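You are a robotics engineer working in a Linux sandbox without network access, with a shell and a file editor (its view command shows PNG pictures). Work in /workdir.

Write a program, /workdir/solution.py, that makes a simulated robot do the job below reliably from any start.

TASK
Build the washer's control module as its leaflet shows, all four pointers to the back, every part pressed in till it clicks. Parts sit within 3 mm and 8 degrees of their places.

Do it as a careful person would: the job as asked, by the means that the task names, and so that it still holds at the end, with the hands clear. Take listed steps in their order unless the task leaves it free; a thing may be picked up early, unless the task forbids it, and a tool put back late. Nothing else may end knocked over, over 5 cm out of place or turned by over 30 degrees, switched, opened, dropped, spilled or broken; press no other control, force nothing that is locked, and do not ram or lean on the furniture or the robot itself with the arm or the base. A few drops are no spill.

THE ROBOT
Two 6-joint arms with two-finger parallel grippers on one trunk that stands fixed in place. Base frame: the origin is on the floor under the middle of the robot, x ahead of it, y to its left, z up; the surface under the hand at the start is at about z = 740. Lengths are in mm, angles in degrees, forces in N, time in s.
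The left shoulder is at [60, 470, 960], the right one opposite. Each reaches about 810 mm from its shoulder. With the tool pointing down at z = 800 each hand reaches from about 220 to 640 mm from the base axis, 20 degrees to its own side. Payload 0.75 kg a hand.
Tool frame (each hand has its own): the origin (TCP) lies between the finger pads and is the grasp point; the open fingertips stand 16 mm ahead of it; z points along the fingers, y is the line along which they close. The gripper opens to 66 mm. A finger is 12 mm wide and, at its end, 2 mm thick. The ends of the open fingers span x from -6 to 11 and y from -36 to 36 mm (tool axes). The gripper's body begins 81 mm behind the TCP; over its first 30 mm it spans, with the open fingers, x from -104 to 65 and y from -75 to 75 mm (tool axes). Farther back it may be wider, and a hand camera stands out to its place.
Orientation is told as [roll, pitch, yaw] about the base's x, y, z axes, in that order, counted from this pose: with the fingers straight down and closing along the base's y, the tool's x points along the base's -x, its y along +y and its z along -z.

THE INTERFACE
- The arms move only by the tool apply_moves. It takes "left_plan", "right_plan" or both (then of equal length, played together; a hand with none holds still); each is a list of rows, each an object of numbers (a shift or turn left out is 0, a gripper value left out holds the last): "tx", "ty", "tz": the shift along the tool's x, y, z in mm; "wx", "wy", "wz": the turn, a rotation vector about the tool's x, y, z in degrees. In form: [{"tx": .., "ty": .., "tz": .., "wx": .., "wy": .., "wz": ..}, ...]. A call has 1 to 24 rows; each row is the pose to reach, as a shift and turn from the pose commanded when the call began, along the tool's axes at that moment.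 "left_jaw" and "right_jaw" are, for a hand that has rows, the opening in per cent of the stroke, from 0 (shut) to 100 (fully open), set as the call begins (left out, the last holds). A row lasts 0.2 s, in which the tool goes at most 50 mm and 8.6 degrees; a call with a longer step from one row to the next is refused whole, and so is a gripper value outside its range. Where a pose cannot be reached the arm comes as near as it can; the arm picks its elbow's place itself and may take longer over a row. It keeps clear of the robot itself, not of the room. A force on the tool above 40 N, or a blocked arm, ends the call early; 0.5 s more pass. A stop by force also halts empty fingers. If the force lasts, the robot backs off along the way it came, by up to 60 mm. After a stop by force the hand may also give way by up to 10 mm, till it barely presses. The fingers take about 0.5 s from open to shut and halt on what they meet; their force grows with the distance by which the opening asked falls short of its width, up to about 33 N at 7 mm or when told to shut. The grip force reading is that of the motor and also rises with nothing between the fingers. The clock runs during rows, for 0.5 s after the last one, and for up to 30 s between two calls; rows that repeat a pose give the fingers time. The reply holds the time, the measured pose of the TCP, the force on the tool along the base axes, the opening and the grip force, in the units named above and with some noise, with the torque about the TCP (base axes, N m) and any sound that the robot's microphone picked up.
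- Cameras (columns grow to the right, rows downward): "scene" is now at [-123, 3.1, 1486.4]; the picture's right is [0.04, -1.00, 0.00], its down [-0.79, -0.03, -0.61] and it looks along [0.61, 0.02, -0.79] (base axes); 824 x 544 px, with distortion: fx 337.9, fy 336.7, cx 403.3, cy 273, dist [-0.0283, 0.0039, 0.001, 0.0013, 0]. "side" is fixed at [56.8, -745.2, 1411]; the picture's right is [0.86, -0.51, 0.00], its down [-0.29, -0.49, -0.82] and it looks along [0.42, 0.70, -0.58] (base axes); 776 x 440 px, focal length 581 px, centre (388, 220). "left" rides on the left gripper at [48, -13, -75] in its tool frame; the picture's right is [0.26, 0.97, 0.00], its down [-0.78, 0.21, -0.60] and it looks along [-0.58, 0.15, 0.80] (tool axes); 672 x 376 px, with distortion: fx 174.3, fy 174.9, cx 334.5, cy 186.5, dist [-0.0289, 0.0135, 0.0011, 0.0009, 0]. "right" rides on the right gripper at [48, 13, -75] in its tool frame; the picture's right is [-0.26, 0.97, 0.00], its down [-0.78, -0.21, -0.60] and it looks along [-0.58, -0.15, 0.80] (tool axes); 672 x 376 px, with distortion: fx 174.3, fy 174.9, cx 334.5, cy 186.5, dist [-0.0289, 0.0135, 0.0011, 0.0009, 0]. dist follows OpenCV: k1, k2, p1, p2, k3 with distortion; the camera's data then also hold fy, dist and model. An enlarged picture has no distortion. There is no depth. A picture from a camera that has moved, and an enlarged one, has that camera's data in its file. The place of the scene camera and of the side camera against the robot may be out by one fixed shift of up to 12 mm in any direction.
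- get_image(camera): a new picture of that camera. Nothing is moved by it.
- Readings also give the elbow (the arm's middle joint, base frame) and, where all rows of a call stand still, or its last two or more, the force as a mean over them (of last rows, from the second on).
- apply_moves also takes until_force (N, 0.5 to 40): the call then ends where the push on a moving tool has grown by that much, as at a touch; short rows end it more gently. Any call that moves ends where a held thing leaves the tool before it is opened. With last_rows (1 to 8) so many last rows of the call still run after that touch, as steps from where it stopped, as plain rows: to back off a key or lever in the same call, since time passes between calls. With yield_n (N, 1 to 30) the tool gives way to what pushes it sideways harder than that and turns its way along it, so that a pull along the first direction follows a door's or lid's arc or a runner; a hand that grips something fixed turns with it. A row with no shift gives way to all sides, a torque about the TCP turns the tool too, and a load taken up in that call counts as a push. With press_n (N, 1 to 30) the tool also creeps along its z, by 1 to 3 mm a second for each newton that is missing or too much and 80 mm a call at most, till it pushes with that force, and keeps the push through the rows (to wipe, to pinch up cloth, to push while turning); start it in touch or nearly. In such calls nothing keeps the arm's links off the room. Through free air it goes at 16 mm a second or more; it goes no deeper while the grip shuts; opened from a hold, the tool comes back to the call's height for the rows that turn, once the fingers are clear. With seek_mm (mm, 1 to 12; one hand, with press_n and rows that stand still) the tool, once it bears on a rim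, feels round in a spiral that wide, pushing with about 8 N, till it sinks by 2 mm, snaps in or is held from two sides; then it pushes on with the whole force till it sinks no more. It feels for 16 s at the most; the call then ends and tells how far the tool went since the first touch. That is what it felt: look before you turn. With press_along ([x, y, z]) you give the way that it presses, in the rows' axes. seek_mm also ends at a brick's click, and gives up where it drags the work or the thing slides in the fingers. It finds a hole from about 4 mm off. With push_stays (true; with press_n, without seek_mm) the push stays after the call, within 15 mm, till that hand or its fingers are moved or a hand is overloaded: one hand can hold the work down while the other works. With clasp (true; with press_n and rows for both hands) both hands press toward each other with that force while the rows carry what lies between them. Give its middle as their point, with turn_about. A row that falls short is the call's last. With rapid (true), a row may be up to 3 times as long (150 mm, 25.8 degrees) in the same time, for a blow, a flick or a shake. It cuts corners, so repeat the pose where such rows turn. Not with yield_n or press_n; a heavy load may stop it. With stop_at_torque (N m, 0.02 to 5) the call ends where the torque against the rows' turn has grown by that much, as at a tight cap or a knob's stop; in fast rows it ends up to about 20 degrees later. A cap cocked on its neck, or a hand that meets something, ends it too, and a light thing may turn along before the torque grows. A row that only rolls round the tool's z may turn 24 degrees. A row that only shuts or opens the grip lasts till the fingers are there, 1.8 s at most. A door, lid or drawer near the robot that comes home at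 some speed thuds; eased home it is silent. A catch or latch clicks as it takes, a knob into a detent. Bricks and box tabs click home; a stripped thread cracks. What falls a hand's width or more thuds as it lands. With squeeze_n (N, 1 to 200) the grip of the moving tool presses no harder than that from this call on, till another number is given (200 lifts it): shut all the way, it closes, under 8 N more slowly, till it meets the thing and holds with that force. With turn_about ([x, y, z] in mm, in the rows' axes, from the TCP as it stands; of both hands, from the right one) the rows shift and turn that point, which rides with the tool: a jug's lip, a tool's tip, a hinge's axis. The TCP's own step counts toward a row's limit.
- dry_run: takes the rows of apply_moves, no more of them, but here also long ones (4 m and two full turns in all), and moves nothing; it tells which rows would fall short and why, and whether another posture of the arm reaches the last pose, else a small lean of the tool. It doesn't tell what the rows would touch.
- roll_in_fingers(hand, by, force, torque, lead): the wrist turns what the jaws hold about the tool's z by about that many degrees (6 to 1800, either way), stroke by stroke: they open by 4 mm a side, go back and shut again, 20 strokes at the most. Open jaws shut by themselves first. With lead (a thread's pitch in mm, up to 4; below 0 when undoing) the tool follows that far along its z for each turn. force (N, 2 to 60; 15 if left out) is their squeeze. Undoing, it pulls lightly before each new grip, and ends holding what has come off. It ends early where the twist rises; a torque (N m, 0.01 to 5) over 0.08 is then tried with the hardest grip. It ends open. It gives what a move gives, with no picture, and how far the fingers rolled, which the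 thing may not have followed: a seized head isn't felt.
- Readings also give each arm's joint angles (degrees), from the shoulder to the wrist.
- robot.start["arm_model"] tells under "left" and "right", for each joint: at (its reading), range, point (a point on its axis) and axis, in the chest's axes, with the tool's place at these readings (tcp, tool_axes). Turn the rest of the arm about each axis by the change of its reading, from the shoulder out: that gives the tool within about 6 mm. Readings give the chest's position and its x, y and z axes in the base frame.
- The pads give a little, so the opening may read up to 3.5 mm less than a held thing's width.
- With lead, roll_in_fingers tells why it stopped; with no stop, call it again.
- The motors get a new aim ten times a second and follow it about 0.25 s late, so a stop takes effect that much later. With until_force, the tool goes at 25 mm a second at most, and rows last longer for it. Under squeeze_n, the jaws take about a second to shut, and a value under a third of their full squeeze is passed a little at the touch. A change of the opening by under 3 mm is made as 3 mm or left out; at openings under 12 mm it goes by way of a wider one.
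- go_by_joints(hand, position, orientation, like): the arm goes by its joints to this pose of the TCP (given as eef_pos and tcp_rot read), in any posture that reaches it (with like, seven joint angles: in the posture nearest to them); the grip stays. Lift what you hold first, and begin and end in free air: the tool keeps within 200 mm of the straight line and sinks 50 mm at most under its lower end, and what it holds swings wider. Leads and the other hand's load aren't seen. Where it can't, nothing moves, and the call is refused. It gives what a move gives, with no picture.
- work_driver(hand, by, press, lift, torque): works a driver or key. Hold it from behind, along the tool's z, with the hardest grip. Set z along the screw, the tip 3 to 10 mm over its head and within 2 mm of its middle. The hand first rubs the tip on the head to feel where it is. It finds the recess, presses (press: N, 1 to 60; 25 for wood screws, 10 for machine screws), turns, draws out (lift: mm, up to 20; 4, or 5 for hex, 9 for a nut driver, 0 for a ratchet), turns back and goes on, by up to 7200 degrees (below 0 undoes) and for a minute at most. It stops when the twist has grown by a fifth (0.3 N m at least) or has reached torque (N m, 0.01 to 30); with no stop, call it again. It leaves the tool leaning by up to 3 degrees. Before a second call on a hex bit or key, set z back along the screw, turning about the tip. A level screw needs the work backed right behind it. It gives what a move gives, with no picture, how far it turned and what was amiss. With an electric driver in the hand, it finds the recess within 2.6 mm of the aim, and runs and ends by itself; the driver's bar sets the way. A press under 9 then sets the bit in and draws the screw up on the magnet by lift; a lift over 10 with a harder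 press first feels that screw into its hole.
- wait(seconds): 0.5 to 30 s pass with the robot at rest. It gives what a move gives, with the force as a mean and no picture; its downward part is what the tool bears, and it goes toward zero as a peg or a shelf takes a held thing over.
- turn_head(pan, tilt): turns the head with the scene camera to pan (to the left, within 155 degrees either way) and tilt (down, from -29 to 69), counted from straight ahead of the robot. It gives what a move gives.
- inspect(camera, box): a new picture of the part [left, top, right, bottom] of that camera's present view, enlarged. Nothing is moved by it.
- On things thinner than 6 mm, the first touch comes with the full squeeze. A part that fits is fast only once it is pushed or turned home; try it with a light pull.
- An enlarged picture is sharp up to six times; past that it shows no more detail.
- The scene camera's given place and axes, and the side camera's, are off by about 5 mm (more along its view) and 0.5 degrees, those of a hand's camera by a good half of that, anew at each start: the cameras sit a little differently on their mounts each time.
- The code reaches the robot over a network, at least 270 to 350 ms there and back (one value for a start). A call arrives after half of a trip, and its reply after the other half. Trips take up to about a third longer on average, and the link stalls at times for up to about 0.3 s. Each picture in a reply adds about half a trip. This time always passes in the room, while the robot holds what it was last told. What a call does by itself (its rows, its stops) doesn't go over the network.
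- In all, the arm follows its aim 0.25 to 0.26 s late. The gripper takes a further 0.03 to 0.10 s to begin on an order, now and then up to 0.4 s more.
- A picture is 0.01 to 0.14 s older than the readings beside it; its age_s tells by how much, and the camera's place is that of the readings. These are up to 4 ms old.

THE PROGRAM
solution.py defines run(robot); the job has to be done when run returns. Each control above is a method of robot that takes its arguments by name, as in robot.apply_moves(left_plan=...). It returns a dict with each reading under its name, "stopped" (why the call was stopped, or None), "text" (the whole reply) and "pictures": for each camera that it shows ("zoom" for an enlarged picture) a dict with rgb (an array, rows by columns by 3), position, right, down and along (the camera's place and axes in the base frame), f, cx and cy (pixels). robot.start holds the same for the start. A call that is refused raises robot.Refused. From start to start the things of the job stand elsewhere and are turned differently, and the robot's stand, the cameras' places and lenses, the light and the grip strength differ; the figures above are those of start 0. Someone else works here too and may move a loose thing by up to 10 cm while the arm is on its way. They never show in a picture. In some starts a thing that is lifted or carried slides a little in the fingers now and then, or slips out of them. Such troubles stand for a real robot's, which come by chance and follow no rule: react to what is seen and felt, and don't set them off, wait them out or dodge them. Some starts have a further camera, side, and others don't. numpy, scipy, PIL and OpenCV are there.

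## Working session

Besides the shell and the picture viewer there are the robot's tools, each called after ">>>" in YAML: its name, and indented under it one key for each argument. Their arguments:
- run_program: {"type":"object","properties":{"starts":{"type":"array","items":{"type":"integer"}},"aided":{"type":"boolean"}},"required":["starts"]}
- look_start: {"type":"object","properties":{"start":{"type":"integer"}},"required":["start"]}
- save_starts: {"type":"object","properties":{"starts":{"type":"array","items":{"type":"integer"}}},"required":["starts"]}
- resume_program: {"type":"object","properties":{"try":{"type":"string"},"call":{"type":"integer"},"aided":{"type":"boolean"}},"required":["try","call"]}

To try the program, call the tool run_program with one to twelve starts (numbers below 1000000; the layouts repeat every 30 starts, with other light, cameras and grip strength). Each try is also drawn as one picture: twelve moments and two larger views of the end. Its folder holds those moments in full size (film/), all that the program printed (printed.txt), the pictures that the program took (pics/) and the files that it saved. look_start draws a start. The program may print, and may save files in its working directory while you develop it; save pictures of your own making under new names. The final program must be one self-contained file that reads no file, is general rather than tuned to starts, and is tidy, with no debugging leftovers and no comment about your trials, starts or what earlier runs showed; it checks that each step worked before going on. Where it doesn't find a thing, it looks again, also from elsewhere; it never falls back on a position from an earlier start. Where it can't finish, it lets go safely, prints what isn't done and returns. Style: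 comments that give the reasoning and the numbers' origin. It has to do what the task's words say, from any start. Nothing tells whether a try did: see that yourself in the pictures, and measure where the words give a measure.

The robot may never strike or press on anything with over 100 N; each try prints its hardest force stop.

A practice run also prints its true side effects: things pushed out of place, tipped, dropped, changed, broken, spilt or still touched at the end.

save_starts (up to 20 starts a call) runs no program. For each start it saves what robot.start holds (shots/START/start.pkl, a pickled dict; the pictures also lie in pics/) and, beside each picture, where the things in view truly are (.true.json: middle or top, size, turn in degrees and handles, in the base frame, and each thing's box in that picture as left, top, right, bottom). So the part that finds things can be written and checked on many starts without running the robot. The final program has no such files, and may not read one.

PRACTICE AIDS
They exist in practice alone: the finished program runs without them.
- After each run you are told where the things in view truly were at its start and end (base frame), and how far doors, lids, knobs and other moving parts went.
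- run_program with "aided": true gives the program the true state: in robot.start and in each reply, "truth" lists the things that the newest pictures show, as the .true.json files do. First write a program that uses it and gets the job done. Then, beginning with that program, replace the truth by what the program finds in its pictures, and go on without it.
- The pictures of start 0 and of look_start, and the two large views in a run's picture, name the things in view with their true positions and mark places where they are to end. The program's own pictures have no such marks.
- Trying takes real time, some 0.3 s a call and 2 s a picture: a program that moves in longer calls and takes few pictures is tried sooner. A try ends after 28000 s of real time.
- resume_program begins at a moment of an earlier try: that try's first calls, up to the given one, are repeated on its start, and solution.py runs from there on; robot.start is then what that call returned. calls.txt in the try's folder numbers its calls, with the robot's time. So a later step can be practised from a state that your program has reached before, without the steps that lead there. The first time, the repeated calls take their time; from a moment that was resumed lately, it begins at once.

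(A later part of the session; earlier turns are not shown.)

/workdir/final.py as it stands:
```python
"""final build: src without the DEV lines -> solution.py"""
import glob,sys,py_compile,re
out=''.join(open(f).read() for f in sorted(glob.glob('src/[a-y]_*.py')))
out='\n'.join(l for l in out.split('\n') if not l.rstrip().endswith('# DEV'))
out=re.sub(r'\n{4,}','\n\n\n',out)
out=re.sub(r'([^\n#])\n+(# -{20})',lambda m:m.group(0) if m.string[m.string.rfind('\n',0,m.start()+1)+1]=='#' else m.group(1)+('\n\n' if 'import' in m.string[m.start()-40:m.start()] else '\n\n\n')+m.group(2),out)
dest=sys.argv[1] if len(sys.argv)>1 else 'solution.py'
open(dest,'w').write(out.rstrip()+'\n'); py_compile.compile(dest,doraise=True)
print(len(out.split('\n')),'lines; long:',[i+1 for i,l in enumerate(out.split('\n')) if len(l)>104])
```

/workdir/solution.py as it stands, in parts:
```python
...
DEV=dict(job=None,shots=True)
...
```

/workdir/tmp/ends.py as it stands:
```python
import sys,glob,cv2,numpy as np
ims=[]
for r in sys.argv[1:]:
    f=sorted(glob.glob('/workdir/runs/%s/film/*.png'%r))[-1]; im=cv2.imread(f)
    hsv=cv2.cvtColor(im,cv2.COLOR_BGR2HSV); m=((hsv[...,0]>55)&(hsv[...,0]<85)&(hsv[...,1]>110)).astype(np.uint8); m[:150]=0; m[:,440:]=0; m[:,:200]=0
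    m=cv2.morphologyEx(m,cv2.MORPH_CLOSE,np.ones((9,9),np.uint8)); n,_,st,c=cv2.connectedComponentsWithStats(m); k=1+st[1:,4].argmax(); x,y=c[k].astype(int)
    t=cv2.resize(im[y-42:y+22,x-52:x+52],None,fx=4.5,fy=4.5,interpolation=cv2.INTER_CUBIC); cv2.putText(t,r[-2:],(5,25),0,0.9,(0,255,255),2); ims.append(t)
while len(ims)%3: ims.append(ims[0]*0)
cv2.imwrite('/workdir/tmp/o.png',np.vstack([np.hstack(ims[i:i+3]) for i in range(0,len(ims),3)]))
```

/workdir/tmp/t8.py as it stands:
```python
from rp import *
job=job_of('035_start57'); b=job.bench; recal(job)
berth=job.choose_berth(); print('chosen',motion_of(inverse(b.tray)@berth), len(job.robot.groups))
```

```bash
cd /workdir; grep -n "TROUBLE\|DRAG\|PLACE\|Traceback" runs/036_start57/log.txt | cut -c1-150; python final.py; grep -c "DEV\|dev_\|/workdir" solution.py; diff tmp/final_034.py solution.py
```

```text
4:PLACE[909 2050s cpu 7 real 2038] fuse (14.0, -78.0, 10.5)
5:TROUBLE Looking again: no hand reaches the seat of the fuse.
9:  DRAG knob board left 1.4 41.35946407124503 1.9299898742265076
32:PLACE[941 2111s cpu 20 real 2119] fuse (14.0, -78.0, 10.5)
118:TROUBLE Looking again: a fuse is not where it was.
124:PLACE[1024 2284s cpu 30 real 2287] fuse (14.0, -78.0, 10.5)
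262:PLACE[1145 2532s cpu 46 real 2585] green key (-14.0, -16.0, 9.5)
3016 lines; long: []
0
2556c2556
<         """Presses a part home with the flat of the fingers' ends."""
---
>         """Presses a part home with the flat of the fingers' ends. Returns whether a hand can try."""
2561c2561
<             raise Trouble(f"no hand can press on the {kind.name}")
---
>             return False
2589a2590
>         return True
2644a2646
>         self.astray = False    # whether the module has to go to its berth, however near that is
2873a2876,2884
>     def berths(self):
>         """Poses at which the housing can stand; sideways it has 40 mm between the nests."""
>         return [self.bench.tray @ shift(x, y) for x in range(-135, 1, 15) for y in range(-36, 37, 18)]
> 
>     def work(self, T, needs, rises=(0,)):
>         """What some sets of tool poses cost with the housing at a pose; 60 for one out of reach."""
>         return sum(min(60, *(sum((arm.strain(shift(0, 0, z) @ T @ poses) for z in rises), costs).min()
>                              for arm in self.arms)) for poses, costs in needs)
> 
2880,2881d2890
<         # Sideways it has 40 mm between the nests.
<         berths = [bench.tray @ shift(x, y) for x in range(-135, 1, 15) for y in range(-36, 37, 18)]
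2883,2885c2892
<         for T in berths + ([housing.T] if distance(bench.tray, housing.T)[1] < 2 else []):
<             work = sum(min(60, *((arm.strain(T @ poses) + costs).min() for arm in self.arms))
<                        for poses, costs in needs)
---
>         for T in self.berths() + ([housing.T] if distance(bench.tray, housing.T)[1] < 2 else []):
2890c2897
<             options.append((work / 2 + 1.5 * blockers + way / 50 + 2 * (way > 0)
---
>             options.append((self.work(T, needs) / 2 + 1.5 * blockers + way / 50 + 2 * (way > 0)
2900a2908,2919
>     def change_berth(self, name, on, place):
>         """Where the module stands, no hand reaches a seat. The new berth suits that seat most of
>         all, with the way down to it and 6 mm to spare, and then the ones that come after it."""
>         if name in KINDS:
>             first = list(itertools.chain(*STEPS)).index((name, on, place))
>             needs, here = self.tool_poses()[2 * first:], self.bench.carriers["housing"].T
>             self.berth = min(self.berths(), key=lambda T: sum(
>                 self.work(shift(x) @ T, needs[:2], (0, 70)) for x in (0, 6))
>                 + self.work(T, needs) / 2 + distance(here, T)[0] / 50 + max(420 - T[0, 3], 0) / 3)
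>             self.astray = True
>         raise Trouble(f"no hand reaches the seat of the {name}")
> 
2909c2928
<             else off < 30 and turned < 8 and housing.tilt < 1.5
---
>             else off < 30 and turned < 8 and housing.tilt < 1.5 and not self.astray
2930c2949
<             hands.stale = True
---
>             hands.stale, self.astray = True, False
2935c2954
<         bench, hands = self.bench, self.hands
---
>         bench, hands, self.astray = self.bench, self.hands, False
2943c2962,2963
<                 hands.punch(part)
---
>                 if not hands.punch(part):
>                     self.change_berth(name, on, place)
2950c2970,2973
<             if not self.carry([Route(self, part, self.goals(name, on, place)) for part in parts]):
---
>             routes = [Route(self, part, self.goals(name, on, place)) for part in parts]
>             if hands.hold is None and routes and not np.isfinite([r.ends for r in routes]).any():
>                 self.change_berth(name, on, place)
>             if not self.carry(routes):
```

```bash
cd /workdir; rm -rf src_037; cp -r src src_037; cp solution.py tmp/final_037.py; timeout 100 python tmp/t8.py 2>&1 | grep -v "^follows"; python -c "
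import solution; print('imports', callable(solution.run))"
```

```text
berth 31.1 [-135.  -18.    0.    0.    0.    0.]
chosen [-135.  -18.    0.    0.    0.    0.] 64
imports True
```

>>> run_program:
  starts: [60,63,66,69,72,75,78,81,84,87]

```text
start 60: the program ran to its end; ended at 2128 s after 982 calls; force stops 0; side effects: none; picture: runs/037_start60/film.png
truly, at the start (base frame, mm): nylon clip middle [368.0, -74.0, 758.0], turned 99.0 degrees; nylon clip middle [350.0, -167.0, 758.0], turned -19.0 degrees; main circuit board middle [556.0, 200.0, 773.0], turned -90.0 degrees; knob circuit board middle [556.0, -260.0, 772.0], turned -90.0 degrees; black relay middle [639.0, 232.0, 750.0], turned -58.0 degrees; blue relay middle [504.0, 265.0, 759.0], turned 170.0 degrees; blue relay middle [490.0, 90.0, 759.0], turned -159.0 degrees; black relay middle [435.0, 116.0, 759.0], turned -97.0 degrees; jumper plug middle [340.0, 235.0, 757.0], turned -84.0 degrees; plug-in fuse middle [372.0, 289.0, 756.0], turned -90.0 degrees; cycle dial middle [429.0, -364.0, 760.0], turned -112.0 degrees; option knob middle [375.0, -219.0, 760.0], turned -175.0 degrees; option knob middle [387.0, -32.0, 760.0], turned -58.0 degrees; option knob middle [352.0, -261.0, 760.0], turned 57.0 degrees; display module middle [335.0, 53.0, 761.0], turned -4.0 degrees; green key middle [634.0, -160.0, 748.0], turned -82.0 degrees
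truly, at the end (base frame, mm): nylon clip middle [436.0, 42.0, 772.0], turned -91.0 degrees; nylon clip middle [438.0, -82.0, 773.0], turned -90.0 degrees; main circuit board middle [474.0, -19.0, 777.0], turned -89.0 degrees; knob circuit board middle [400.0, -20.0, 776.0], turned -89.0 degrees; black relay middle [479.0, 39.0, 783.0], turned 90.0 degrees; blue relay middle [479.0, 11.0, 784.0], turned 91.0 degrees; blue relay middle [480.0, -49.0, 784.0], turned 92.0 degrees; black relay middle [481.0, -77.0, 783.0], turned 92.0 degrees; jumper plug middle [459.0, 59.0, 781.0], turned 91.0 degrees; plug-in fuse middle [490.0, -97.0, 781.0], turned 91.0 degrees; cycle dial middle [401.0, 36.0, 783.0], turned -90.0 degrees; option knob middle [415.0, -92.0, 783.0], turned -87.0 degrees; option knob middle [414.0, -64.0, 783.0], turned -89.0 degrees; option knob middle [414.0, -36.0, 783.0], turned -89.0 degrees; display module middle [402.0, -4.0, 780.0], turned 90.0 degrees; green key middle [386.0, -37.0, 778.0], turned -90.0 degrees
Looking again: a knob is not where it was.
Clicked in: main board, knob board.
Clicked in: clip, clip.
Clicked in: blue relay, blue relay, black relay, black relay.
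Clicked in: jumper, fuse.
Clicked in: green key, yellow key, blue key, display.
Clicked in: knob, knob, knob, dial.
The module is built: all 18 parts were heard to click in.

start 63: the program ran to its end; ended at 2075 s after 976 calls; force stops 0; side effects: none; picture: runs/037_start63/film.png
truly, at the start (base frame, mm): nylon clip middle [307.0, 176.0, 758.0], turned 177.0 degrees; nylon clip middle [354.0, 36.0, 758.0], turned 36.0 degrees; main circuit board middle [556.0, 400.0, 773.0], turned -90.0 degrees; knob circuit board middle [556.0, -60.0, 772.0], turned -90.0 degrees; black relay middle [312.0, 18.0, 759.0], turned -6.0 degrees; blue relay middle [321.0, 250.0, 759.0], turned -21.0 degrees; blue relay middle [314.0, 375.0, 759.0], turned 68.0 degrees; black relay middle [636.0, 417.0, 750.0], turned -91.0 degrees; jumper plug middle [354.0, 77.0, 757.0], turned -94.0 degrees; plug-in fuse middle [406.0, 429.0, 765.0], turned 100.0 degrees; cycle dial middle [312.0, 105.0, 760.0], turned 84.0 degrees; option knob middle [359.0, 305.0, 760.0], turned 105.0 degrees; option knob middle [308.0, -92.0, 760.0], turned 88.0 degrees; option knob middle [385.0, 131.0, 760.0], turned -165.0 degrees; display module middle [420.0, 258.0, 761.0], turned 31.0 degrees; green key middle [348.0, -165.0, 757.0], turned -71.0 degrees
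truly, at the end (base frame, mm): nylon clip middle [446.0, 80.0, 772.0], turned -92.0 degrees; nylon clip middle [447.0, 204.0, 772.0], turned -92.0 degrees; main circuit board middle [483.0, 142.0, 777.0], turned -91.0 degrees; knob circuit board middle [409.0, 143.0, 776.0], turned -91.0 degrees; black relay middle [490.0, 200.0, 784.0], turned 89.0 degrees; blue relay middle [489.0, 172.0, 784.0], turned 90.0 degrees; blue relay middle [489.0, 112.0, 783.0], turned 88.0 degrees; black relay middle [488.0, 84.0, 784.0], turned 89.0 degrees; jumper plug middle [470.0, 220.0, 780.0], turned 90.0 degrees; plug-in fuse middle [496.0, 64.0, 782.0], turned 89.0 degrees; cycle dial middle [412.0, 199.0, 783.0], turned -90.0 degrees; option knob middle [422.0, 99.0, 783.0], turned -90.0 degrees; option knob middle [422.0, 127.0, 783.0], turned -91.0 degrees; option knob middle [421.0, 71.0, 783.0], turned -89.0 degrees; display module middle [411.0, 159.0, 780.0], turned 89.0 degrees; green key middle [395.0, 127.0, 778.0], turned 90.0 degrees
Clicked in: main board, knob board.
Clicked in: clip, clip.
Looking again: the fingers missed the black relay.
Clicked in: blue relay, blue relay, black relay, black relay.
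Clicked in: jumper, fuse.
Clicked in: green key, yellow key, blue key, display.
Clicked in: knob, knob, knob, dial.
The module is built: all 18 parts were heard to click in.

start 66: the program ran to its end; ended at 2160 s after 973 calls; force stops 0; side effects: none; picture: runs/037_start66/film.png
truly, at the start (base frame, mm): nylon clip middle [374.0, 64.0, 758.0], turned 92.0 degrees; nylon clip middle [660.0, -128.0, 747.0], turned -61.0 degrees; main circuit board middle [556.0, 300.0, 773.0], turned -90.0 degrees; knob circuit board middle [556.0, -160.0, 772.0], turned -90.0 degrees; black relay middle [619.0, 137.0, 759.0], turned -112.0 degrees; blue relay middle [363.0, 197.0, 759.0], turned -166.0 degrees; blue relay middle [342.0, 380.0, 759.0], turned 85.0 degrees; black relay middle [319.0, 342.0, 759.0], turned -87.0 degrees; jumper plug middle [427.0, 275.0, 757.0], turned 69.0 degrees; plug-in fuse middle [374.0, 371.0, 756.0], turned -31.0 degrees; cycle dial middle [349.0, -235.0, 760.0], turned -105.0 degrees; option knob middle [359.0, 16.0, 760.0], turned -27.0 degrees; option knob middle [345.0, -101.0, 760.0], turned 97.0 degrees; option knob middle [362.0, -42.0, 760.0], turned 62.0 degrees; display module middle [412.0, 176.0, 761.0], turned 1.0 degrees; green key middle [614.0, -199.0, 757.0], turned -158.0 degrees
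truly, at the end (base frame, mm): nylon clip middle [468.0, 172.0, 773.0], turned 91.0 degrees; nylon clip middle [466.0, 48.0, 772.0], turned 88.0 degrees; main circuit board middle [504.0, 109.0, 777.0], turned -91.0 degrees; knob circuit board middle [430.0, 110.0, 776.0], turned -91.0 degrees; black relay middle [510.0, 167.0, 783.0], turned 88.0 degrees; blue relay middle [510.0, 139.0, 783.0], turned 89.0 degrees; blue relay middle [509.0, 80.0, 784.0], turned 88.0 degrees; black relay middle [508.0, 51.0, 784.0], turned 89.0 degrees; jumper plug middle [490.0, 188.0, 780.0], turned 87.0 degrees; plug-in fuse middle [517.0, 31.0, 781.0], turned 89.0 degrees; cycle dial middle [433.0, 166.0, 783.0], turned -91.0 degrees; option knob middle [442.0, 66.0, 783.0], turned -90.0 degrees; option knob middle [442.0, 38.0, 783.0], turned -89.0 degrees; option knob middle [442.0, 94.0, 783.0], turned -92.0 degrees; display module middle [432.0, 126.0, 780.0], turned 88.0 degrees; green key middle [416.0, 95.0, 778.0], turned 90.0 degrees
Clicked in: main board, knob board.
Clicked in: clip, clip.
Clicked in: blue relay, blue relay, black relay, black relay.
Clicked in: jumper, fuse.
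Clicked in: green key, yellow key, blue key, display.
Clicked in: knob, knob, knob, dial.
The module is built: all 18 parts were heard to click in.

start 69: the program ran to its end; ended at 1911 s after 906 calls; force stops 0; side effects: none; picture: runs/037_start69/film.png
truly, at the start (base frame, mm): nylon clip middle [307.0, -197.0, 758.0], turned -178.0 degrees; nylon clip middle [348.0, -165.0, 758.0], turned -24.0 degrees; main circuit board middle [556.0, 250.0, 773.0], turned -90.0 degrees; knob circuit board middle [556.0, -210.0, 772.0], turned -90.0 degrees; black relay middle [383.0, 302.0, 759.0], turned 62.0 degrees; blue relay middle [352.0, 264.0, 759.0], turned 75.0 degrees; blue relay middle [338.0, 297.0, 759.0], turned 107.0 degrees; black relay middle [408.0, 91.0, 759.0], turned -81.0 degrees; jumper plug middle [359.0, 207.0, 757.0], turned -13.0 degrees; plug-in fuse middle [321.0, -48.0, 756.0], turned 27.0 degrees; cycle dial middle [451.0, -133.0, 760.0], turned 5.0 degrees; option knob middle [405.0, 39.0, 760.0], turned -70.0 degrees; option knob middle [415.0, -78.0, 760.0], turned -60.0 degrees; option knob middle [450.0, -289.0, 760.0], turned -107.0 degrees; display module middle [423.0, 305.0, 761.0], turned 95.0 degrees; green key middle [340.0, -291.0, 757.0], turned -13.0 degrees
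truly, at the end (base frame, mm): nylon clip middle [422.0, -67.0, 772.0], turned -90.0 degrees; nylon clip middle [418.0, 57.0, 772.0], turned -89.0 degrees; main circuit board middle [457.0, -4.0, 777.0], turned -88.0 degrees; knob circuit board middle [383.0, -6.0, 776.0], turned -88.0 degrees; black relay middle [465.0, -62.0, 784.0], turned 91.0 degrees; blue relay middle [464.0, -34.0, 784.0], turned 91.0 degrees; blue relay middle [462.0, 26.0, 784.0], turned 92.0 degrees; black relay middle [461.0, 54.0, 784.0], turned 91.0 degrees; jumper plug middle [441.0, 73.0, 781.0], turned 92.0 degrees; plug-in fuse middle [474.0, -82.0, 781.0], turned 91.0 degrees; cycle dial middle [383.0, 50.0, 783.0], turned -88.0 degrees; option knob middle [398.0, -50.0, 783.0], turned -89.0 degrees; option knob middle [397.0, -22.0, 783.0], turned -89.0 degrees; option knob middle [399.0, -78.0, 783.0], turned -88.0 degrees; display module middle [385.0, 9.0, 780.0], turned 92.0 degrees; green key middle [370.0, -23.0, 778.0], turned 91.0 degrees
Clicked in: main board, knob board.
Clicked in: clip, clip.
Clicked in: blue relay, blue relay, black relay, black relay.
Clicked in: jumper, fuse.
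Clicked in: green key, yellow key, blue key, display.
Clicked in: knob, knob, knob, dial.
The module is built: all 18 parts were heard to click in.

start 72: the program ran to its end; ended at 2224 s after 1050 calls; force stops 0; side effects: none; picture: runs/037_start72/film.png
truly, at the start (base frame, mm): nylon clip middle [375.0, -94.0, 758.0], turned -110.0 degrees; nylon clip middle [438.0, -186.0, 758.0], turned -63.0 degrees; main circuit board middle [606.0, 300.0, 773.0], turned -90.0 degrees; knob circuit board middle [606.0, -160.0, 772.0], turned -90.0 degrees; black relay middle [386.0, 382.0, 759.0], turned -120.0 degrees; blue relay middle [474.0, 254.0, 759.0], turned 4.0 degrees; blue relay middle [442.0, 193.0, 759.0], turned 2.0 degrees; black relay middle [452.0, 357.0, 759.0], turned 116.0 degrees; jumper plug middle [381.0, 346.0, 757.0], turned 18.0 degrees; plug-in fuse middle [372.0, 161.0, 756.0], turned 165.0 degrees; cycle dial middle [379.0, -241.0, 760.0], turned -34.0 degrees; option knob middle [413.0, -43.0, 760.0], turned -154.0 degrees; option knob middle [359.0, -187.0, 760.0], turned -178.0 degrees; option knob middle [551.0, -244.0, 760.0], turned 29.0 degrees; display module middle [686.0, 206.0, 750.0], turned 93.0 degrees; green key middle [655.0, -208.0, 757.0], turned 48.0 degrees
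truly, at the end (base frame, mm): nylon clip middle [430.0, 164.0, 772.0], turned -90.0 degrees; nylon clip middle [430.0, 40.0, 772.0], turned -90.0 degrees; main circuit board middle [467.0, 103.0, 777.0], turned -90.0 degrees; knob circuit board middle [393.0, 102.0, 776.0], turned -90.0 degrees; black relay middle [472.0, 160.0, 784.0], turned 91.0 degrees; blue relay middle [473.0, 73.0, 784.0], turned 90.0 degrees; blue relay middle [473.0, 132.0, 784.0], turned 90.0 degrees; black relay middle [473.0, 45.0, 783.0], turned 90.0 degrees; jumper plug middle [453.0, 180.0, 780.0], turned 90.0 degrees; plug-in fuse middle [481.0, 25.0, 782.0], turned 90.0 degrees; cycle dial middle [395.0, 158.0, 783.0], turned -91.0 degrees; option knob middle [406.0, 58.0, 783.0], turned -90.0 degrees; option knob middle [406.0, 86.0, 783.0], turned -90.0 degrees; option knob middle [406.0, 30.0, 783.0], turned -85.0 degrees; display module middle [394.0, 118.0, 780.0], turned -90.0 degrees; green key middle [379.0, 86.0, 779.0], turned 91.0 degrees
Clicked in: main board, knob board.
Clicked in: clip, clip.
Clicked in: blue relay, blue relay, black relay, black relay.
Looking again: a fuse is not where it was.
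Clicked in: jumper, fuse.
Clicked in: green key, yellow key, blue key, display.
Clicked in: knob, knob, knob, dial.
The module is built: all 18 parts were heard to click in.

start 75: the program ran to its end; ended at 2027 s after 966 calls; force stops 0; side effects: none; picture: runs/037_start75/film.png
truly, at the start (base frame, mm): nylon clip middle [396.0, 31.0, 758.0], turned -172.0 degrees; nylon clip middle [314.0, -175.0, 758.0], turned -154.0 degrees; main circuit board middle [556.0, 300.0, 773.0], turned -90.0 degrees; knob circuit board middle [556.0, -160.0, 772.0], turned -90.0 degrees; black relay middle [501.0, -56.0, 759.0], turned -10.0 degrees; blue relay middle [614.0, 290.0, 759.0], turned -29.0 degrees; blue relay middle [317.0, 33.0, 759.0], turned 124.0 degrees; black relay middle [378.0, 126.0, 759.0], turned -160.0 degrees; jumper plug middle [338.0, 215.0, 757.0], turned 104.0 degrees; plug-in fuse middle [358.0, 185.0, 756.0], turned 9.0 degrees; cycle dial middle [461.0, -250.0, 760.0], turned -90.0 degrees; option knob middle [403.0, -46.0, 760.0], turned 76.0 degrees; option knob middle [614.0, -166.0, 760.0], turned -151.0 degrees; option knob middle [424.0, -99.0, 760.0], turned -107.0 degrees; display module middle [493.0, 312.0, 761.0], turned -172.0 degrees; green key middle [367.0, 249.0, 757.0], turned -169.0 degrees
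truly, at the end (base frame, mm): nylon clip middle [456.0, 169.0, 772.0], turned 90.0 degrees; nylon clip middle [456.0, 45.0, 772.0], turned -92.0 degrees; main circuit board middle [493.0, 107.0, 777.0], turned -90.0 degrees; knob circuit board middle [419.0, 107.0, 776.0], turned -90.0 degrees; black relay middle [498.0, 49.0, 783.0], turned 91.0 degrees; blue relay middle [498.0, 77.0, 784.0], turned 90.0 degrees; blue relay middle [499.0, 137.0, 783.0], turned 89.0 degrees; black relay middle [499.0, 165.0, 784.0], turned 90.0 degrees; jumper plug middle [479.0, 185.0, 781.0], turned 89.0 degrees; plug-in fuse middle [506.0, 29.0, 782.0], turned 90.0 degrees; cycle dial middle [421.0, 163.0, 783.0], turned -90.0 degrees; option knob middle [432.0, 91.0, 783.0], turned -90.0 degrees; option knob middle [432.0, 35.0, 783.0], turned -90.0 degrees; option knob middle [432.0, 63.0, 783.0], turned -90.0 degrees; display module middle [421.0, 123.0, 781.0], turned 89.0 degrees; green key middle [405.0, 91.0, 779.0], turned 90.0 degrees
Clicked in: main board, knob board.
Looking again: the fingers missed the clip.
Clicked in: clip, clip.
Clicked in: blue relay, blue relay, black relay, black relay.
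Clicked in: jumper, fuse.
Clicked in: green key, yellow key, blue key, display.
Clicked in: knob, knob, knob, dial.
The module is built: all 18 parts were heard to click in.

start 78: the program ran to its end; ended at 2362 s after 1114 calls; force stops 0; side effects: none; picture: runs/037_start78/film.png
truly, at the start (base frame, mm): nylon clip middle [612.0, -219.0, 758.0], turned -124.0 degrees; nylon clip middle [345.0, -127.0, 758.0], turned 31.0 degrees; main circuit board middle [556.0, 300.0, 773.0], turned -90.0 degrees; knob circuit board middle [556.0, -160.0, 772.0], turned -90.0 degrees; black relay middle [667.0, 341.0, 748.0], turned -170.0 degrees; blue relay middle [349.0, 138.0, 759.0], turned -63.0 degrees; blue relay middle [637.0, 113.0, 750.0], turned -5.0 degrees; black relay middle [472.0, 241.0, 759.0], turned -88.0 degrees; jumper plug middle [481.0, 194.0, 757.0], turned -88.0 degrees; plug-in fuse middle [619.0, 318.0, 756.0], turned -25.0 degrees; cycle dial middle [349.0, -38.0, 760.0], turned -15.0 degrees; option knob middle [413.0, 17.0, 760.0], turned -130.0 degrees; option knob middle [328.0, 22.0, 760.0], turned -125.0 degrees; option knob middle [324.0, -255.0, 760.0], turned -136.0 degrees; display module middle [652.0, 257.0, 750.0], turned 67.0 degrees; green key middle [401.0, 72.0, 757.0], turned 20.0 degrees
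truly, at the end (base frame, mm): nylon clip middle [424.0, 46.0, 772.0], turned -91.0 degrees; nylon clip middle [423.0, 170.0, 772.0], turned 91.0 degrees; main circuit board middle [460.0, 109.0, 777.0], turned -90.0 degrees; knob circuit board middle [386.0, 108.0, 776.0], turned -90.0 degrees; black relay middle [466.0, 51.0, 784.0], turned -90.0 degrees; blue relay middle [466.0, 139.0, 784.0], turned 90.0 degrees; blue relay middle [466.0, 79.0, 783.0], turned -89.0 degrees; black relay middle [466.0, 167.0, 784.0], turned 89.0 degrees; jumper plug middle [446.0, 187.0, 780.0], turned 90.0 degrees; plug-in fuse middle [475.0, 31.0, 781.0], turned 90.0 degrees; cycle dial middle [388.0, 164.0, 783.0], turned -89.0 degrees; option knob middle [400.0, 92.0, 783.0], turned -90.0 degrees; option knob middle [400.0, 64.0, 783.0], turned -90.0 degrees; option knob middle [400.0, 36.0, 783.0], turned -90.0 degrees; display module middle [388.0, 124.0, 780.0], turned -90.0 degrees; green key middle [372.0, 92.0, 778.0], turned 91.0 degrees
Clicked in: main board, knob board.
Clicked in: clip, clip.
Clicked in: blue relay, blue relay, black relay, black relay.
Clicked in: jumper, fuse.
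Clicked in: green key, yellow key, blue key, display.
Clicked in: knob, knob, knob, dial.
The module is built: all 18 parts were heard to click in.

start 81: the program ran to its end; ended at 2087 s after 1033 calls; force stops 0; side effects: none; picture: runs/037_start81/film.png
truly, at the start (base frame, mm): nylon clip middle [388.0, 32.0, 758.0], turned 86.0 degrees; nylon clip middle [484.0, -197.0, 758.0], turned -53.0 degrees; main circuit board middle [556.0, 250.0, 773.0], turned -90.0 degrees; knob circuit board middle [556.0, -210.0, 772.0], turned -90.0 degrees; black relay middle [344.0, -77.0, 759.0], turned 166.0 degrees; blue relay middle [429.0, 167.0, 759.0], turned -170.0 degrees; blue relay middle [378.0, 158.0, 759.0], turned -41.0 degrees; black relay middle [498.0, 286.0, 759.0], turned 178.0 degrees; jumper plug middle [357.0, 62.0, 757.0], turned -171.0 degrees; plug-in fuse middle [347.0, -32.0, 756.0], turned -170.0 degrees; cycle dial middle [477.0, -306.0, 760.0], turned 151.0 degrees; option knob middle [396.0, -33.0, 760.0], turned 47.0 degrees; option knob middle [387.0, -362.0, 749.0], turned -56.0 degrees; option knob middle [369.0, -184.0, 760.0], turned -12.0 degrees; display module middle [326.0, 12.0, 761.0], turned 170.0 degrees; green key middle [408.0, -220.0, 757.0], turned 78.0 degrees
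truly, at the end (base frame, mm): nylon clip middle [431.0, 64.0, 772.0], turned 95.0 degrees; nylon clip middle [440.0, -60.0, 773.0], turned -87.0 degrees; main circuit board middle [473.0, 4.0, 777.0], turned -86.0 degrees; knob circuit board middle [399.0, -1.0, 776.0], turned -86.0 degrees; black relay middle [483.0, -53.0, 784.0], turned 93.0 degrees; blue relay middle [481.0, -25.0, 784.0], turned 94.0 degrees; blue relay middle [477.0, 34.0, 784.0], turned 94.0 degrees; black relay middle [474.0, 62.0, 784.0], turned 94.0 degrees; jumper plug middle [453.0, 81.0, 781.0], turned 93.0 degrees; plug-in fuse middle [492.0, -73.0, 782.0], turned 94.0 degrees; cycle dial middle [397.0, 55.0, 783.0], turned -86.0 degrees; option knob middle [415.0, -44.0, 783.0], turned -86.0 degrees; option knob middle [417.0, -72.0, 783.0], turned -85.0 degrees; option knob middle [413.0, -16.0, 783.0], turned -86.0 degrees; display module middle [400.0, 15.0, 781.0], turned 93.0 degrees; green key middle [385.0, -18.0, 779.0], turned 94.0 degrees
Clicked in: main board, knob board.
Clicked in: clip, clip.
Clicked in: blue relay, blue relay, black relay, black relay.
Clicked in: jumper, fuse.
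Clicked in: green key, yellow key, blue key, display.
Looking again: the fingers missed the knob.
Looking again: the fingers missed the knob.
Clicked in: knob, knob, knob, dial.
The module is built: all 18 parts were heard to click in.

start 84: the program ran to its end; ended at 2083 s after 1009 calls; force stops 0; side effects: none; picture: runs/037_start84/film.png
truly, at the start (base frame, mm): nylon clip middle [418.0, -39.0, 758.0], turned -82.0 degrees; nylon clip middle [382.0, -9.0, 758.0], turned -2.0 degrees; main circuit board middle [556.0, 300.0, 773.0], turned -90.0 degrees; knob circuit board middle [556.0, -160.0, 772.0], turned -90.0 degrees; black relay middle [413.0, 170.0, 759.0], turned 55.0 degrees; blue relay middle [326.0, 400.0, 759.0], turned -101.0 degrees; blue relay middle [499.0, 243.0, 759.0], turned 86.0 degrees; black relay middle [329.0, 234.0, 759.0], turned 28.0 degrees; jumper plug middle [420.0, 21.0, 757.0], turned 178.0 degrees; plug-in fuse middle [329.0, 285.0, 756.0], turned -128.0 degrees; cycle dial middle [469.0, -196.0, 760.0], turned 91.0 degrees; option knob middle [374.0, 102.0, 760.0], turned 173.0 degrees; option knob middle [312.0, -123.0, 760.0], turned 108.0 degrees; option knob middle [329.0, 10.0, 760.0], turned 65.0 degrees; display module middle [420.0, 247.0, 761.0], turned 95.0 degrees; green key middle [318.0, 60.0, 757.0], turned -56.0 degrees
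truly, at the end (base frame, mm): nylon clip middle [467.0, 48.0, 772.0], turned -93.0 degrees; nylon clip middle [469.0, 172.0, 772.0], turned 90.0 degrees; main circuit board middle [505.0, 109.0, 777.0], turned -91.0 degrees; knob circuit board middle [431.0, 110.0, 776.0], turned -91.0 degrees; black relay middle [512.0, 167.0, 784.0], turned 89.0 degrees; blue relay middle [510.0, 79.0, 784.0], turned 89.0 degrees; blue relay middle [512.0, 139.0, 784.0], turned 89.0 degrees; black relay middle [510.0, 51.0, 784.0], turned 88.0 degrees; jumper plug middle [492.0, 187.0, 781.0], turned 89.0 degrees; plug-in fuse middle [518.0, 31.0, 782.0], turned 88.0 degrees; cycle dial middle [434.0, 166.0, 783.0], turned -91.0 degrees; option knob middle [444.0, 94.0, 783.0], turned -91.0 degrees; option knob middle [443.0, 38.0, 783.0], turned -93.0 degrees; option knob middle [444.0, 66.0, 783.0], turned -90.0 degrees; display module middle [433.0, 126.0, 780.0], turned 89.0 degrees; green key middle [417.0, 95.0, 778.0], turned 90.0 degrees
Clicked in: main board, knob board.
Clicked in: clip, clip.
Clicked in: blue relay, blue relay, black relay, black relay.
Clicked in: jumper, fuse.
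Clicked in: green key, yellow key, blue key, display.
Clicked in: knob, knob, knob, dial.
The module is built: all 18 parts were heard to click in.

start 87: the program ran to its end; ended at 2365 s after 1091 calls; force stops 0; side effects: none; picture: runs/037_start87/film.png
truly, at the start (base frame, mm): nylon clip middle [382.0, 8.0, 751.0], turned 170.0 degrees; nylon clip middle [435.0, 114.0, 758.0], turned -41.0 degrees; main circuit board middle [656.0, 350.0, 773.0], turned -90.0 degrees; knob circuit board middle [656.0, -110.0, 772.0], turned -90.0 degrees; black relay middle [411.0, 240.0, 759.0], turned -55.0 degrees; blue relay middle [486.0, 204.0, 759.0], turned 28.0 degrees; blue relay middle [445.0, 454.0, 759.0], turned 166.0 degrees; black relay middle [462.0, 394.0, 759.0], turned 47.0 degrees; jumper plug middle [706.0, 397.0, 757.0], turned 79.0 degrees; plug-in fuse middle [736.0, 261.0, 745.0], turned 89.0 degrees; cycle dial middle [486.0, 58.0, 760.0], turned -113.0 degrees; option knob middle [457.0, -56.0, 760.0], turned 44.0 degrees; option knob middle [412.0, -211.0, 760.0], turned 101.0 degrees; option knob middle [604.0, -261.0, 749.0], turned -162.0 degrees; display module middle [523.0, 456.0, 761.0], turned -71.0 degrees; green key middle [715.0, -169.0, 757.0], turned 92.0 degrees
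truly, at the end (base frame, mm): nylon clip middle [476.0, 46.0, 772.0], turned 88.0 degrees; nylon clip middle [477.0, 170.0, 772.0], turned 90.0 degrees; main circuit board middle [513.0, 107.0, 777.0], turned -91.0 degrees; knob circuit board middle [439.0, 108.0, 776.0], turned -91.0 degrees; black relay middle [519.0, 165.0, 784.0], turned 89.0 degrees; blue relay middle [519.0, 77.0, 784.0], turned 89.0 degrees; blue relay middle [520.0, 137.0, 783.0], turned 89.0 degrees; black relay middle [518.0, 49.0, 784.0], turned 88.0 degrees; jumper plug middle [500.0, 186.0, 780.0], turned 89.0 degrees; plug-in fuse middle [526.0, 29.0, 782.0], turned 88.0 degrees; cycle dial middle [442.0, 164.0, 783.0], turned -90.0 degrees; option knob middle [452.0, 92.0, 783.0], turned -91.0 degrees; option knob middle [452.0, 64.0, 783.0], turned -88.0 degrees; option knob middle [451.0, 36.0, 783.0], turned -90.0 degrees; display module middle [442.0, 124.0, 780.0], turned -90.0 degrees; green key middle [425.0, 92.0, 778.0], turned 89.0 degrees
Clicked in: main board, knob board.
Clicked in: clip, clip.
Clicked in: blue relay, blue relay, black relay, black relay.
Clicked in: jumper, fuse.
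Clicked in: green key, yellow key, blue key, display.
Clicked in: knob, knob, knob, dial.
The module is built: all 18 parts were heard to click in.
```

```bash
cd /workdir; cat > tmp/e037.txt <<'E'
60|nylon clip [436,42,772] -91;nylon clip [438,-82,773] -90;main circuit board [474,-19,777] -89;knob circuit board [400,-20,776] -89;black relay [479,39,783] 90;blue relay [479,11,784] 91;blue relay [480,-49,784] 92;black relay [481,-77,783] 92;jumper plug [459,59,781] 91;plug-in fuse [490,-97,781] 91;cycle dial [401,36,783] -90;option knob [415,-92,783] -87;option knob [414,-64,783] -89;option knob [414,-36,783] -89;display module [402,-4,780] 90;green key [386,-37,778] -90
63|nylon clip [446,80,772] -92;nylon clip [447,204,772] -92;main circuit board [483,142,777] -91;knob circuit board [409,143,776] -91;black relay [490,200,784] 89;blue relay [489,172,784] 90;blue relay [489,112,783] 88;black relay [488,84,784] 89;jumper plug [470,220,780] 90;plug-in fuse [496,64,782] 89;cycle dial [412,199,783] -90;option knob [422,99,783] -90;option knob [422,127,783] -91;option knob [421,71,783] -89;display module [411,159,780] 89;green key [395,127,778] 90
66|nylon clip [468,172,773] 91;nylon clip [466,48,772] 88;main circuit board [504,109,777] -91;knob circuit board [430,110,776] -91;black relay [510,167,783] 88;blue relay [510,139,783] 89;blue relay [509,80,784] 88;black relay [508,51,784] 89;jumper plug [490,188,780] 87;plug-in fuse [517,31,781] 89;cycle dial [433,166,783] -91;option knob [442,66,783] -90;option knob [442,38,783] -89;option knob [442,94,783] -92;display module [432,126,780] 88;green key [416,95,778] 90
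69|nylon clip [422,-67,772] -90;nylon clip [418,57,772] -89;main circuit board [457,-4,777] -88;knob circuit board [383,-6,776] -88;black relay [465,-62,784] 91;blue relay [464,-34,784] 91;blue relay [462,26,784] 92;black relay [461,54,784] 91;jumper plug [441,73,781] 92;plug-in fuse [474,-82,781] 91;cycle dial [383,50,783] -88;option knob [398,-50,783] -89;option knob [397,-22,783] -89;option knob [399,-78,783] -88;display module [385,9,780] 92;green key [370,-23,778] 91
72|nylon clip [430,164,772] -90;nylon clip [430,40,772] -90;main circuit board [467,103,777] -90;knob circuit board [393,102,776] -90;black relay [472,160,784] 91;blue relay [473,73,784] 90;blue relay [473,132,784] 90;black relay [473,45,783] 90;jumper plug [453,180,780] 90;plug-in fuse [481,25,782] 90;cycle dial [395,158,783] -91;option knob [406,58,783] -90;option knob [406,86,783] -90;option knob [406,30,783] -85;display module [394,118,780] -90;green key [379,86,779] 91
75|nylon clip [456,169,772] 90;nylon clip [456,45,772] -92;main circuit board [493,107,777] -90;knob circuit board [419,107,776] -90;black relay [498,49,783] 91;blue relay [498,77,784] 90;blue relay [499,137,783] 89;black relay [499,165,784] 90;jumper plug [479,185,781] 89;plug-in fuse [506,29,782] 90;cycle dial [421,163,783] -90;option knob [432,91,783] -90;option knob [432,35,783] -90;option knob [432,63,783] -90;display module [421,123,781] 89;green key [405,91,779] 90
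78|nylon clip [424,46,772] -91;nylon clip [423,170,772] 91;main circuit board [460,109,777] -90;knob circuit board [386,108,776] -90;black relay [466,51,784] -90;blue relay [466,139,784] 90;blue relay [466,79,783] -89;black relay [466,167,784] 89;jumper plug [446,187,780] 90;plug-in fuse [475,31,781] 90;cycle dial [388,164,783] -89;option knob [400,92,783] -90;option knob [400,64,783] -90;option knob [400,36,783] -90;display module [388,124,780] -90;green key [372,92,778] 91
81|nylon clip [431,64,772] 95;nylon clip [440,-60,773] -87;main circuit board [473,4,777] -86;knob circuit board [399,-1,776] -86;black relay [483,-53,784] 93;blue relay [481,-25,784] 94;blue relay [477,34,784] 94;black relay [474,62,784] 94;jumper plug [453,81,781] 93;plug-in fuse [492,-73,782] 94;cycle dial [397,55,783] -86;option knob [415,-44,783] -86;option knob [417,-72,783] -85;option knob [413,-16,783] -86;display module [400,15,781] 93;green key [385,-18,779] 94
84|nylon clip [467,48,772] -93;nylon clip [469,172,772] 90;main circuit board [505,109,777] -91;knob circuit board [431,110,776] -91;black relay [512,167,784] 89;blue relay [510,79,784] 89;blue relay [512,139,784] 89;black relay [510,51,784] 88;jumper plug [492,187,781] 89;plug-in fuse [518,31,782] 88;cycle dial [434,166,783] -91;option knob [444,94,783] -91;option knob [443,38,783] -93;option knob [444,66,783] -90;display module [433,126,780] 89;green key [417,95,778] 90
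87|nylon clip [476,46,772] 88;nylon clip [477,170,772] 90;main circuit board [513,107,777] -91;knob circuit board [439,108,776] -91;black relay [519,165,784] 89;blue relay [519,77,784] 89;blue relay [520,137,783] 89;black relay [518,49,784] 88;jumper plug [500,186,780] 89;plug-in fuse [526,29,782] 88;cycle dial [442,164,783] -90;option knob [452,92,783] -91;option knob [452,64,783] -88;option knob [451,36,783] -90;display module [442,124,780] -90;green key [425,92,778] 89
E
python tmp/chk.py tmp/e037.txt; python tmp/ends.py 037_start{60,63,66,69,72,75,78,81,84,87}
cmp solution.py runs/037_start87/solution.py && echo "same file as tested"; grep -nE "open\(|pickle|/workdir|truth|DEV|imwrite|start [0-9]" solution.py | head; grep -n "^import\|^from" solution.py
```

```text
60 15 max off 0.7 mm, height 0.9 mm, turn 2 deg
63 15 max off 1.3 mm, height 0.6 mm, turn 2 deg
66 15 max off 1.6 mm, height 0.9 mm, turn 2 deg
69 15 max off 0.9 mm, height 0.9 mm, turn 2 deg
72 15 max off 1.4 mm, height 0.6 mm, turn 5 deg
75 15 max off 1.0 mm, height 0.6 mm, turn 2 deg
78 15 max off 1.4 mm, height 0.9 mm, turn 1 deg
81 15 max off 1.3 mm, height 0.7 mm, turn 1 deg
84 15 max off 0.8 mm, height 0.5 mm, turn 2 deg
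87 15 max off 1.1 mm, height 0.6 mm, turn 3 deg
same file as tested
13:import collections
14:import functools
15:import itertools
17:import cv2
18:import numpy as np
19:from scipy.optimize import least_squares
20:from scipy.spatial import ConvexHull
21:from scipy.spatial.distance import cdist
22:from scipy.spatial.transform import Rotation
```

View /workdir/tmp/o.png

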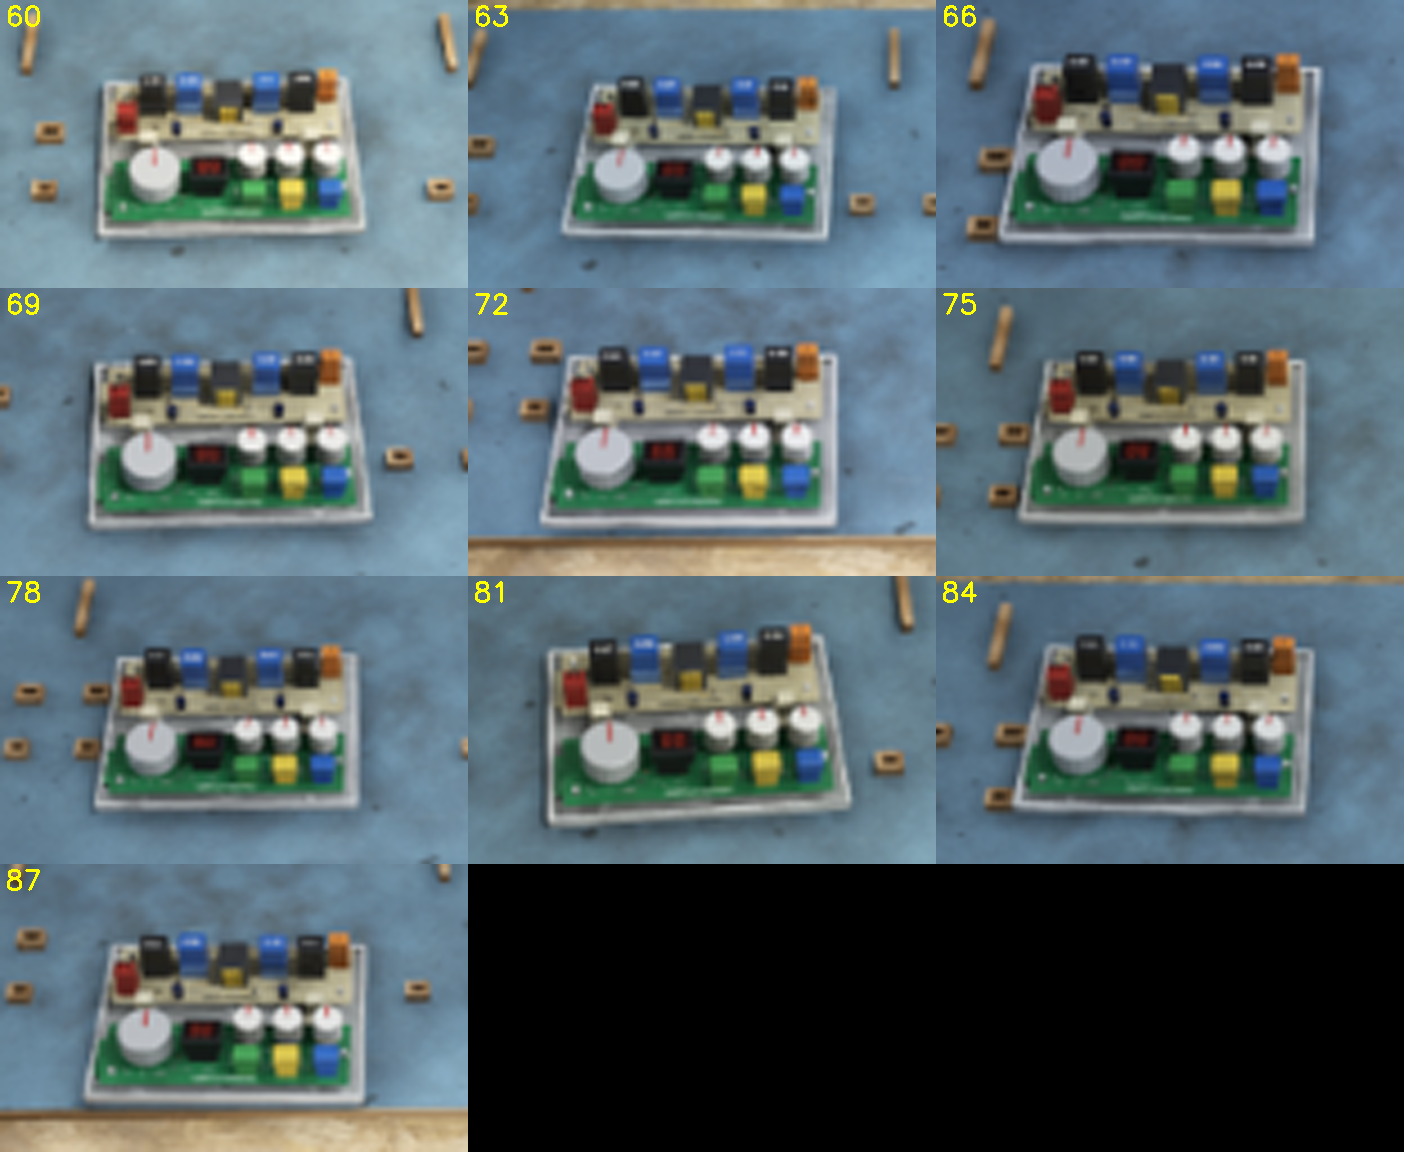

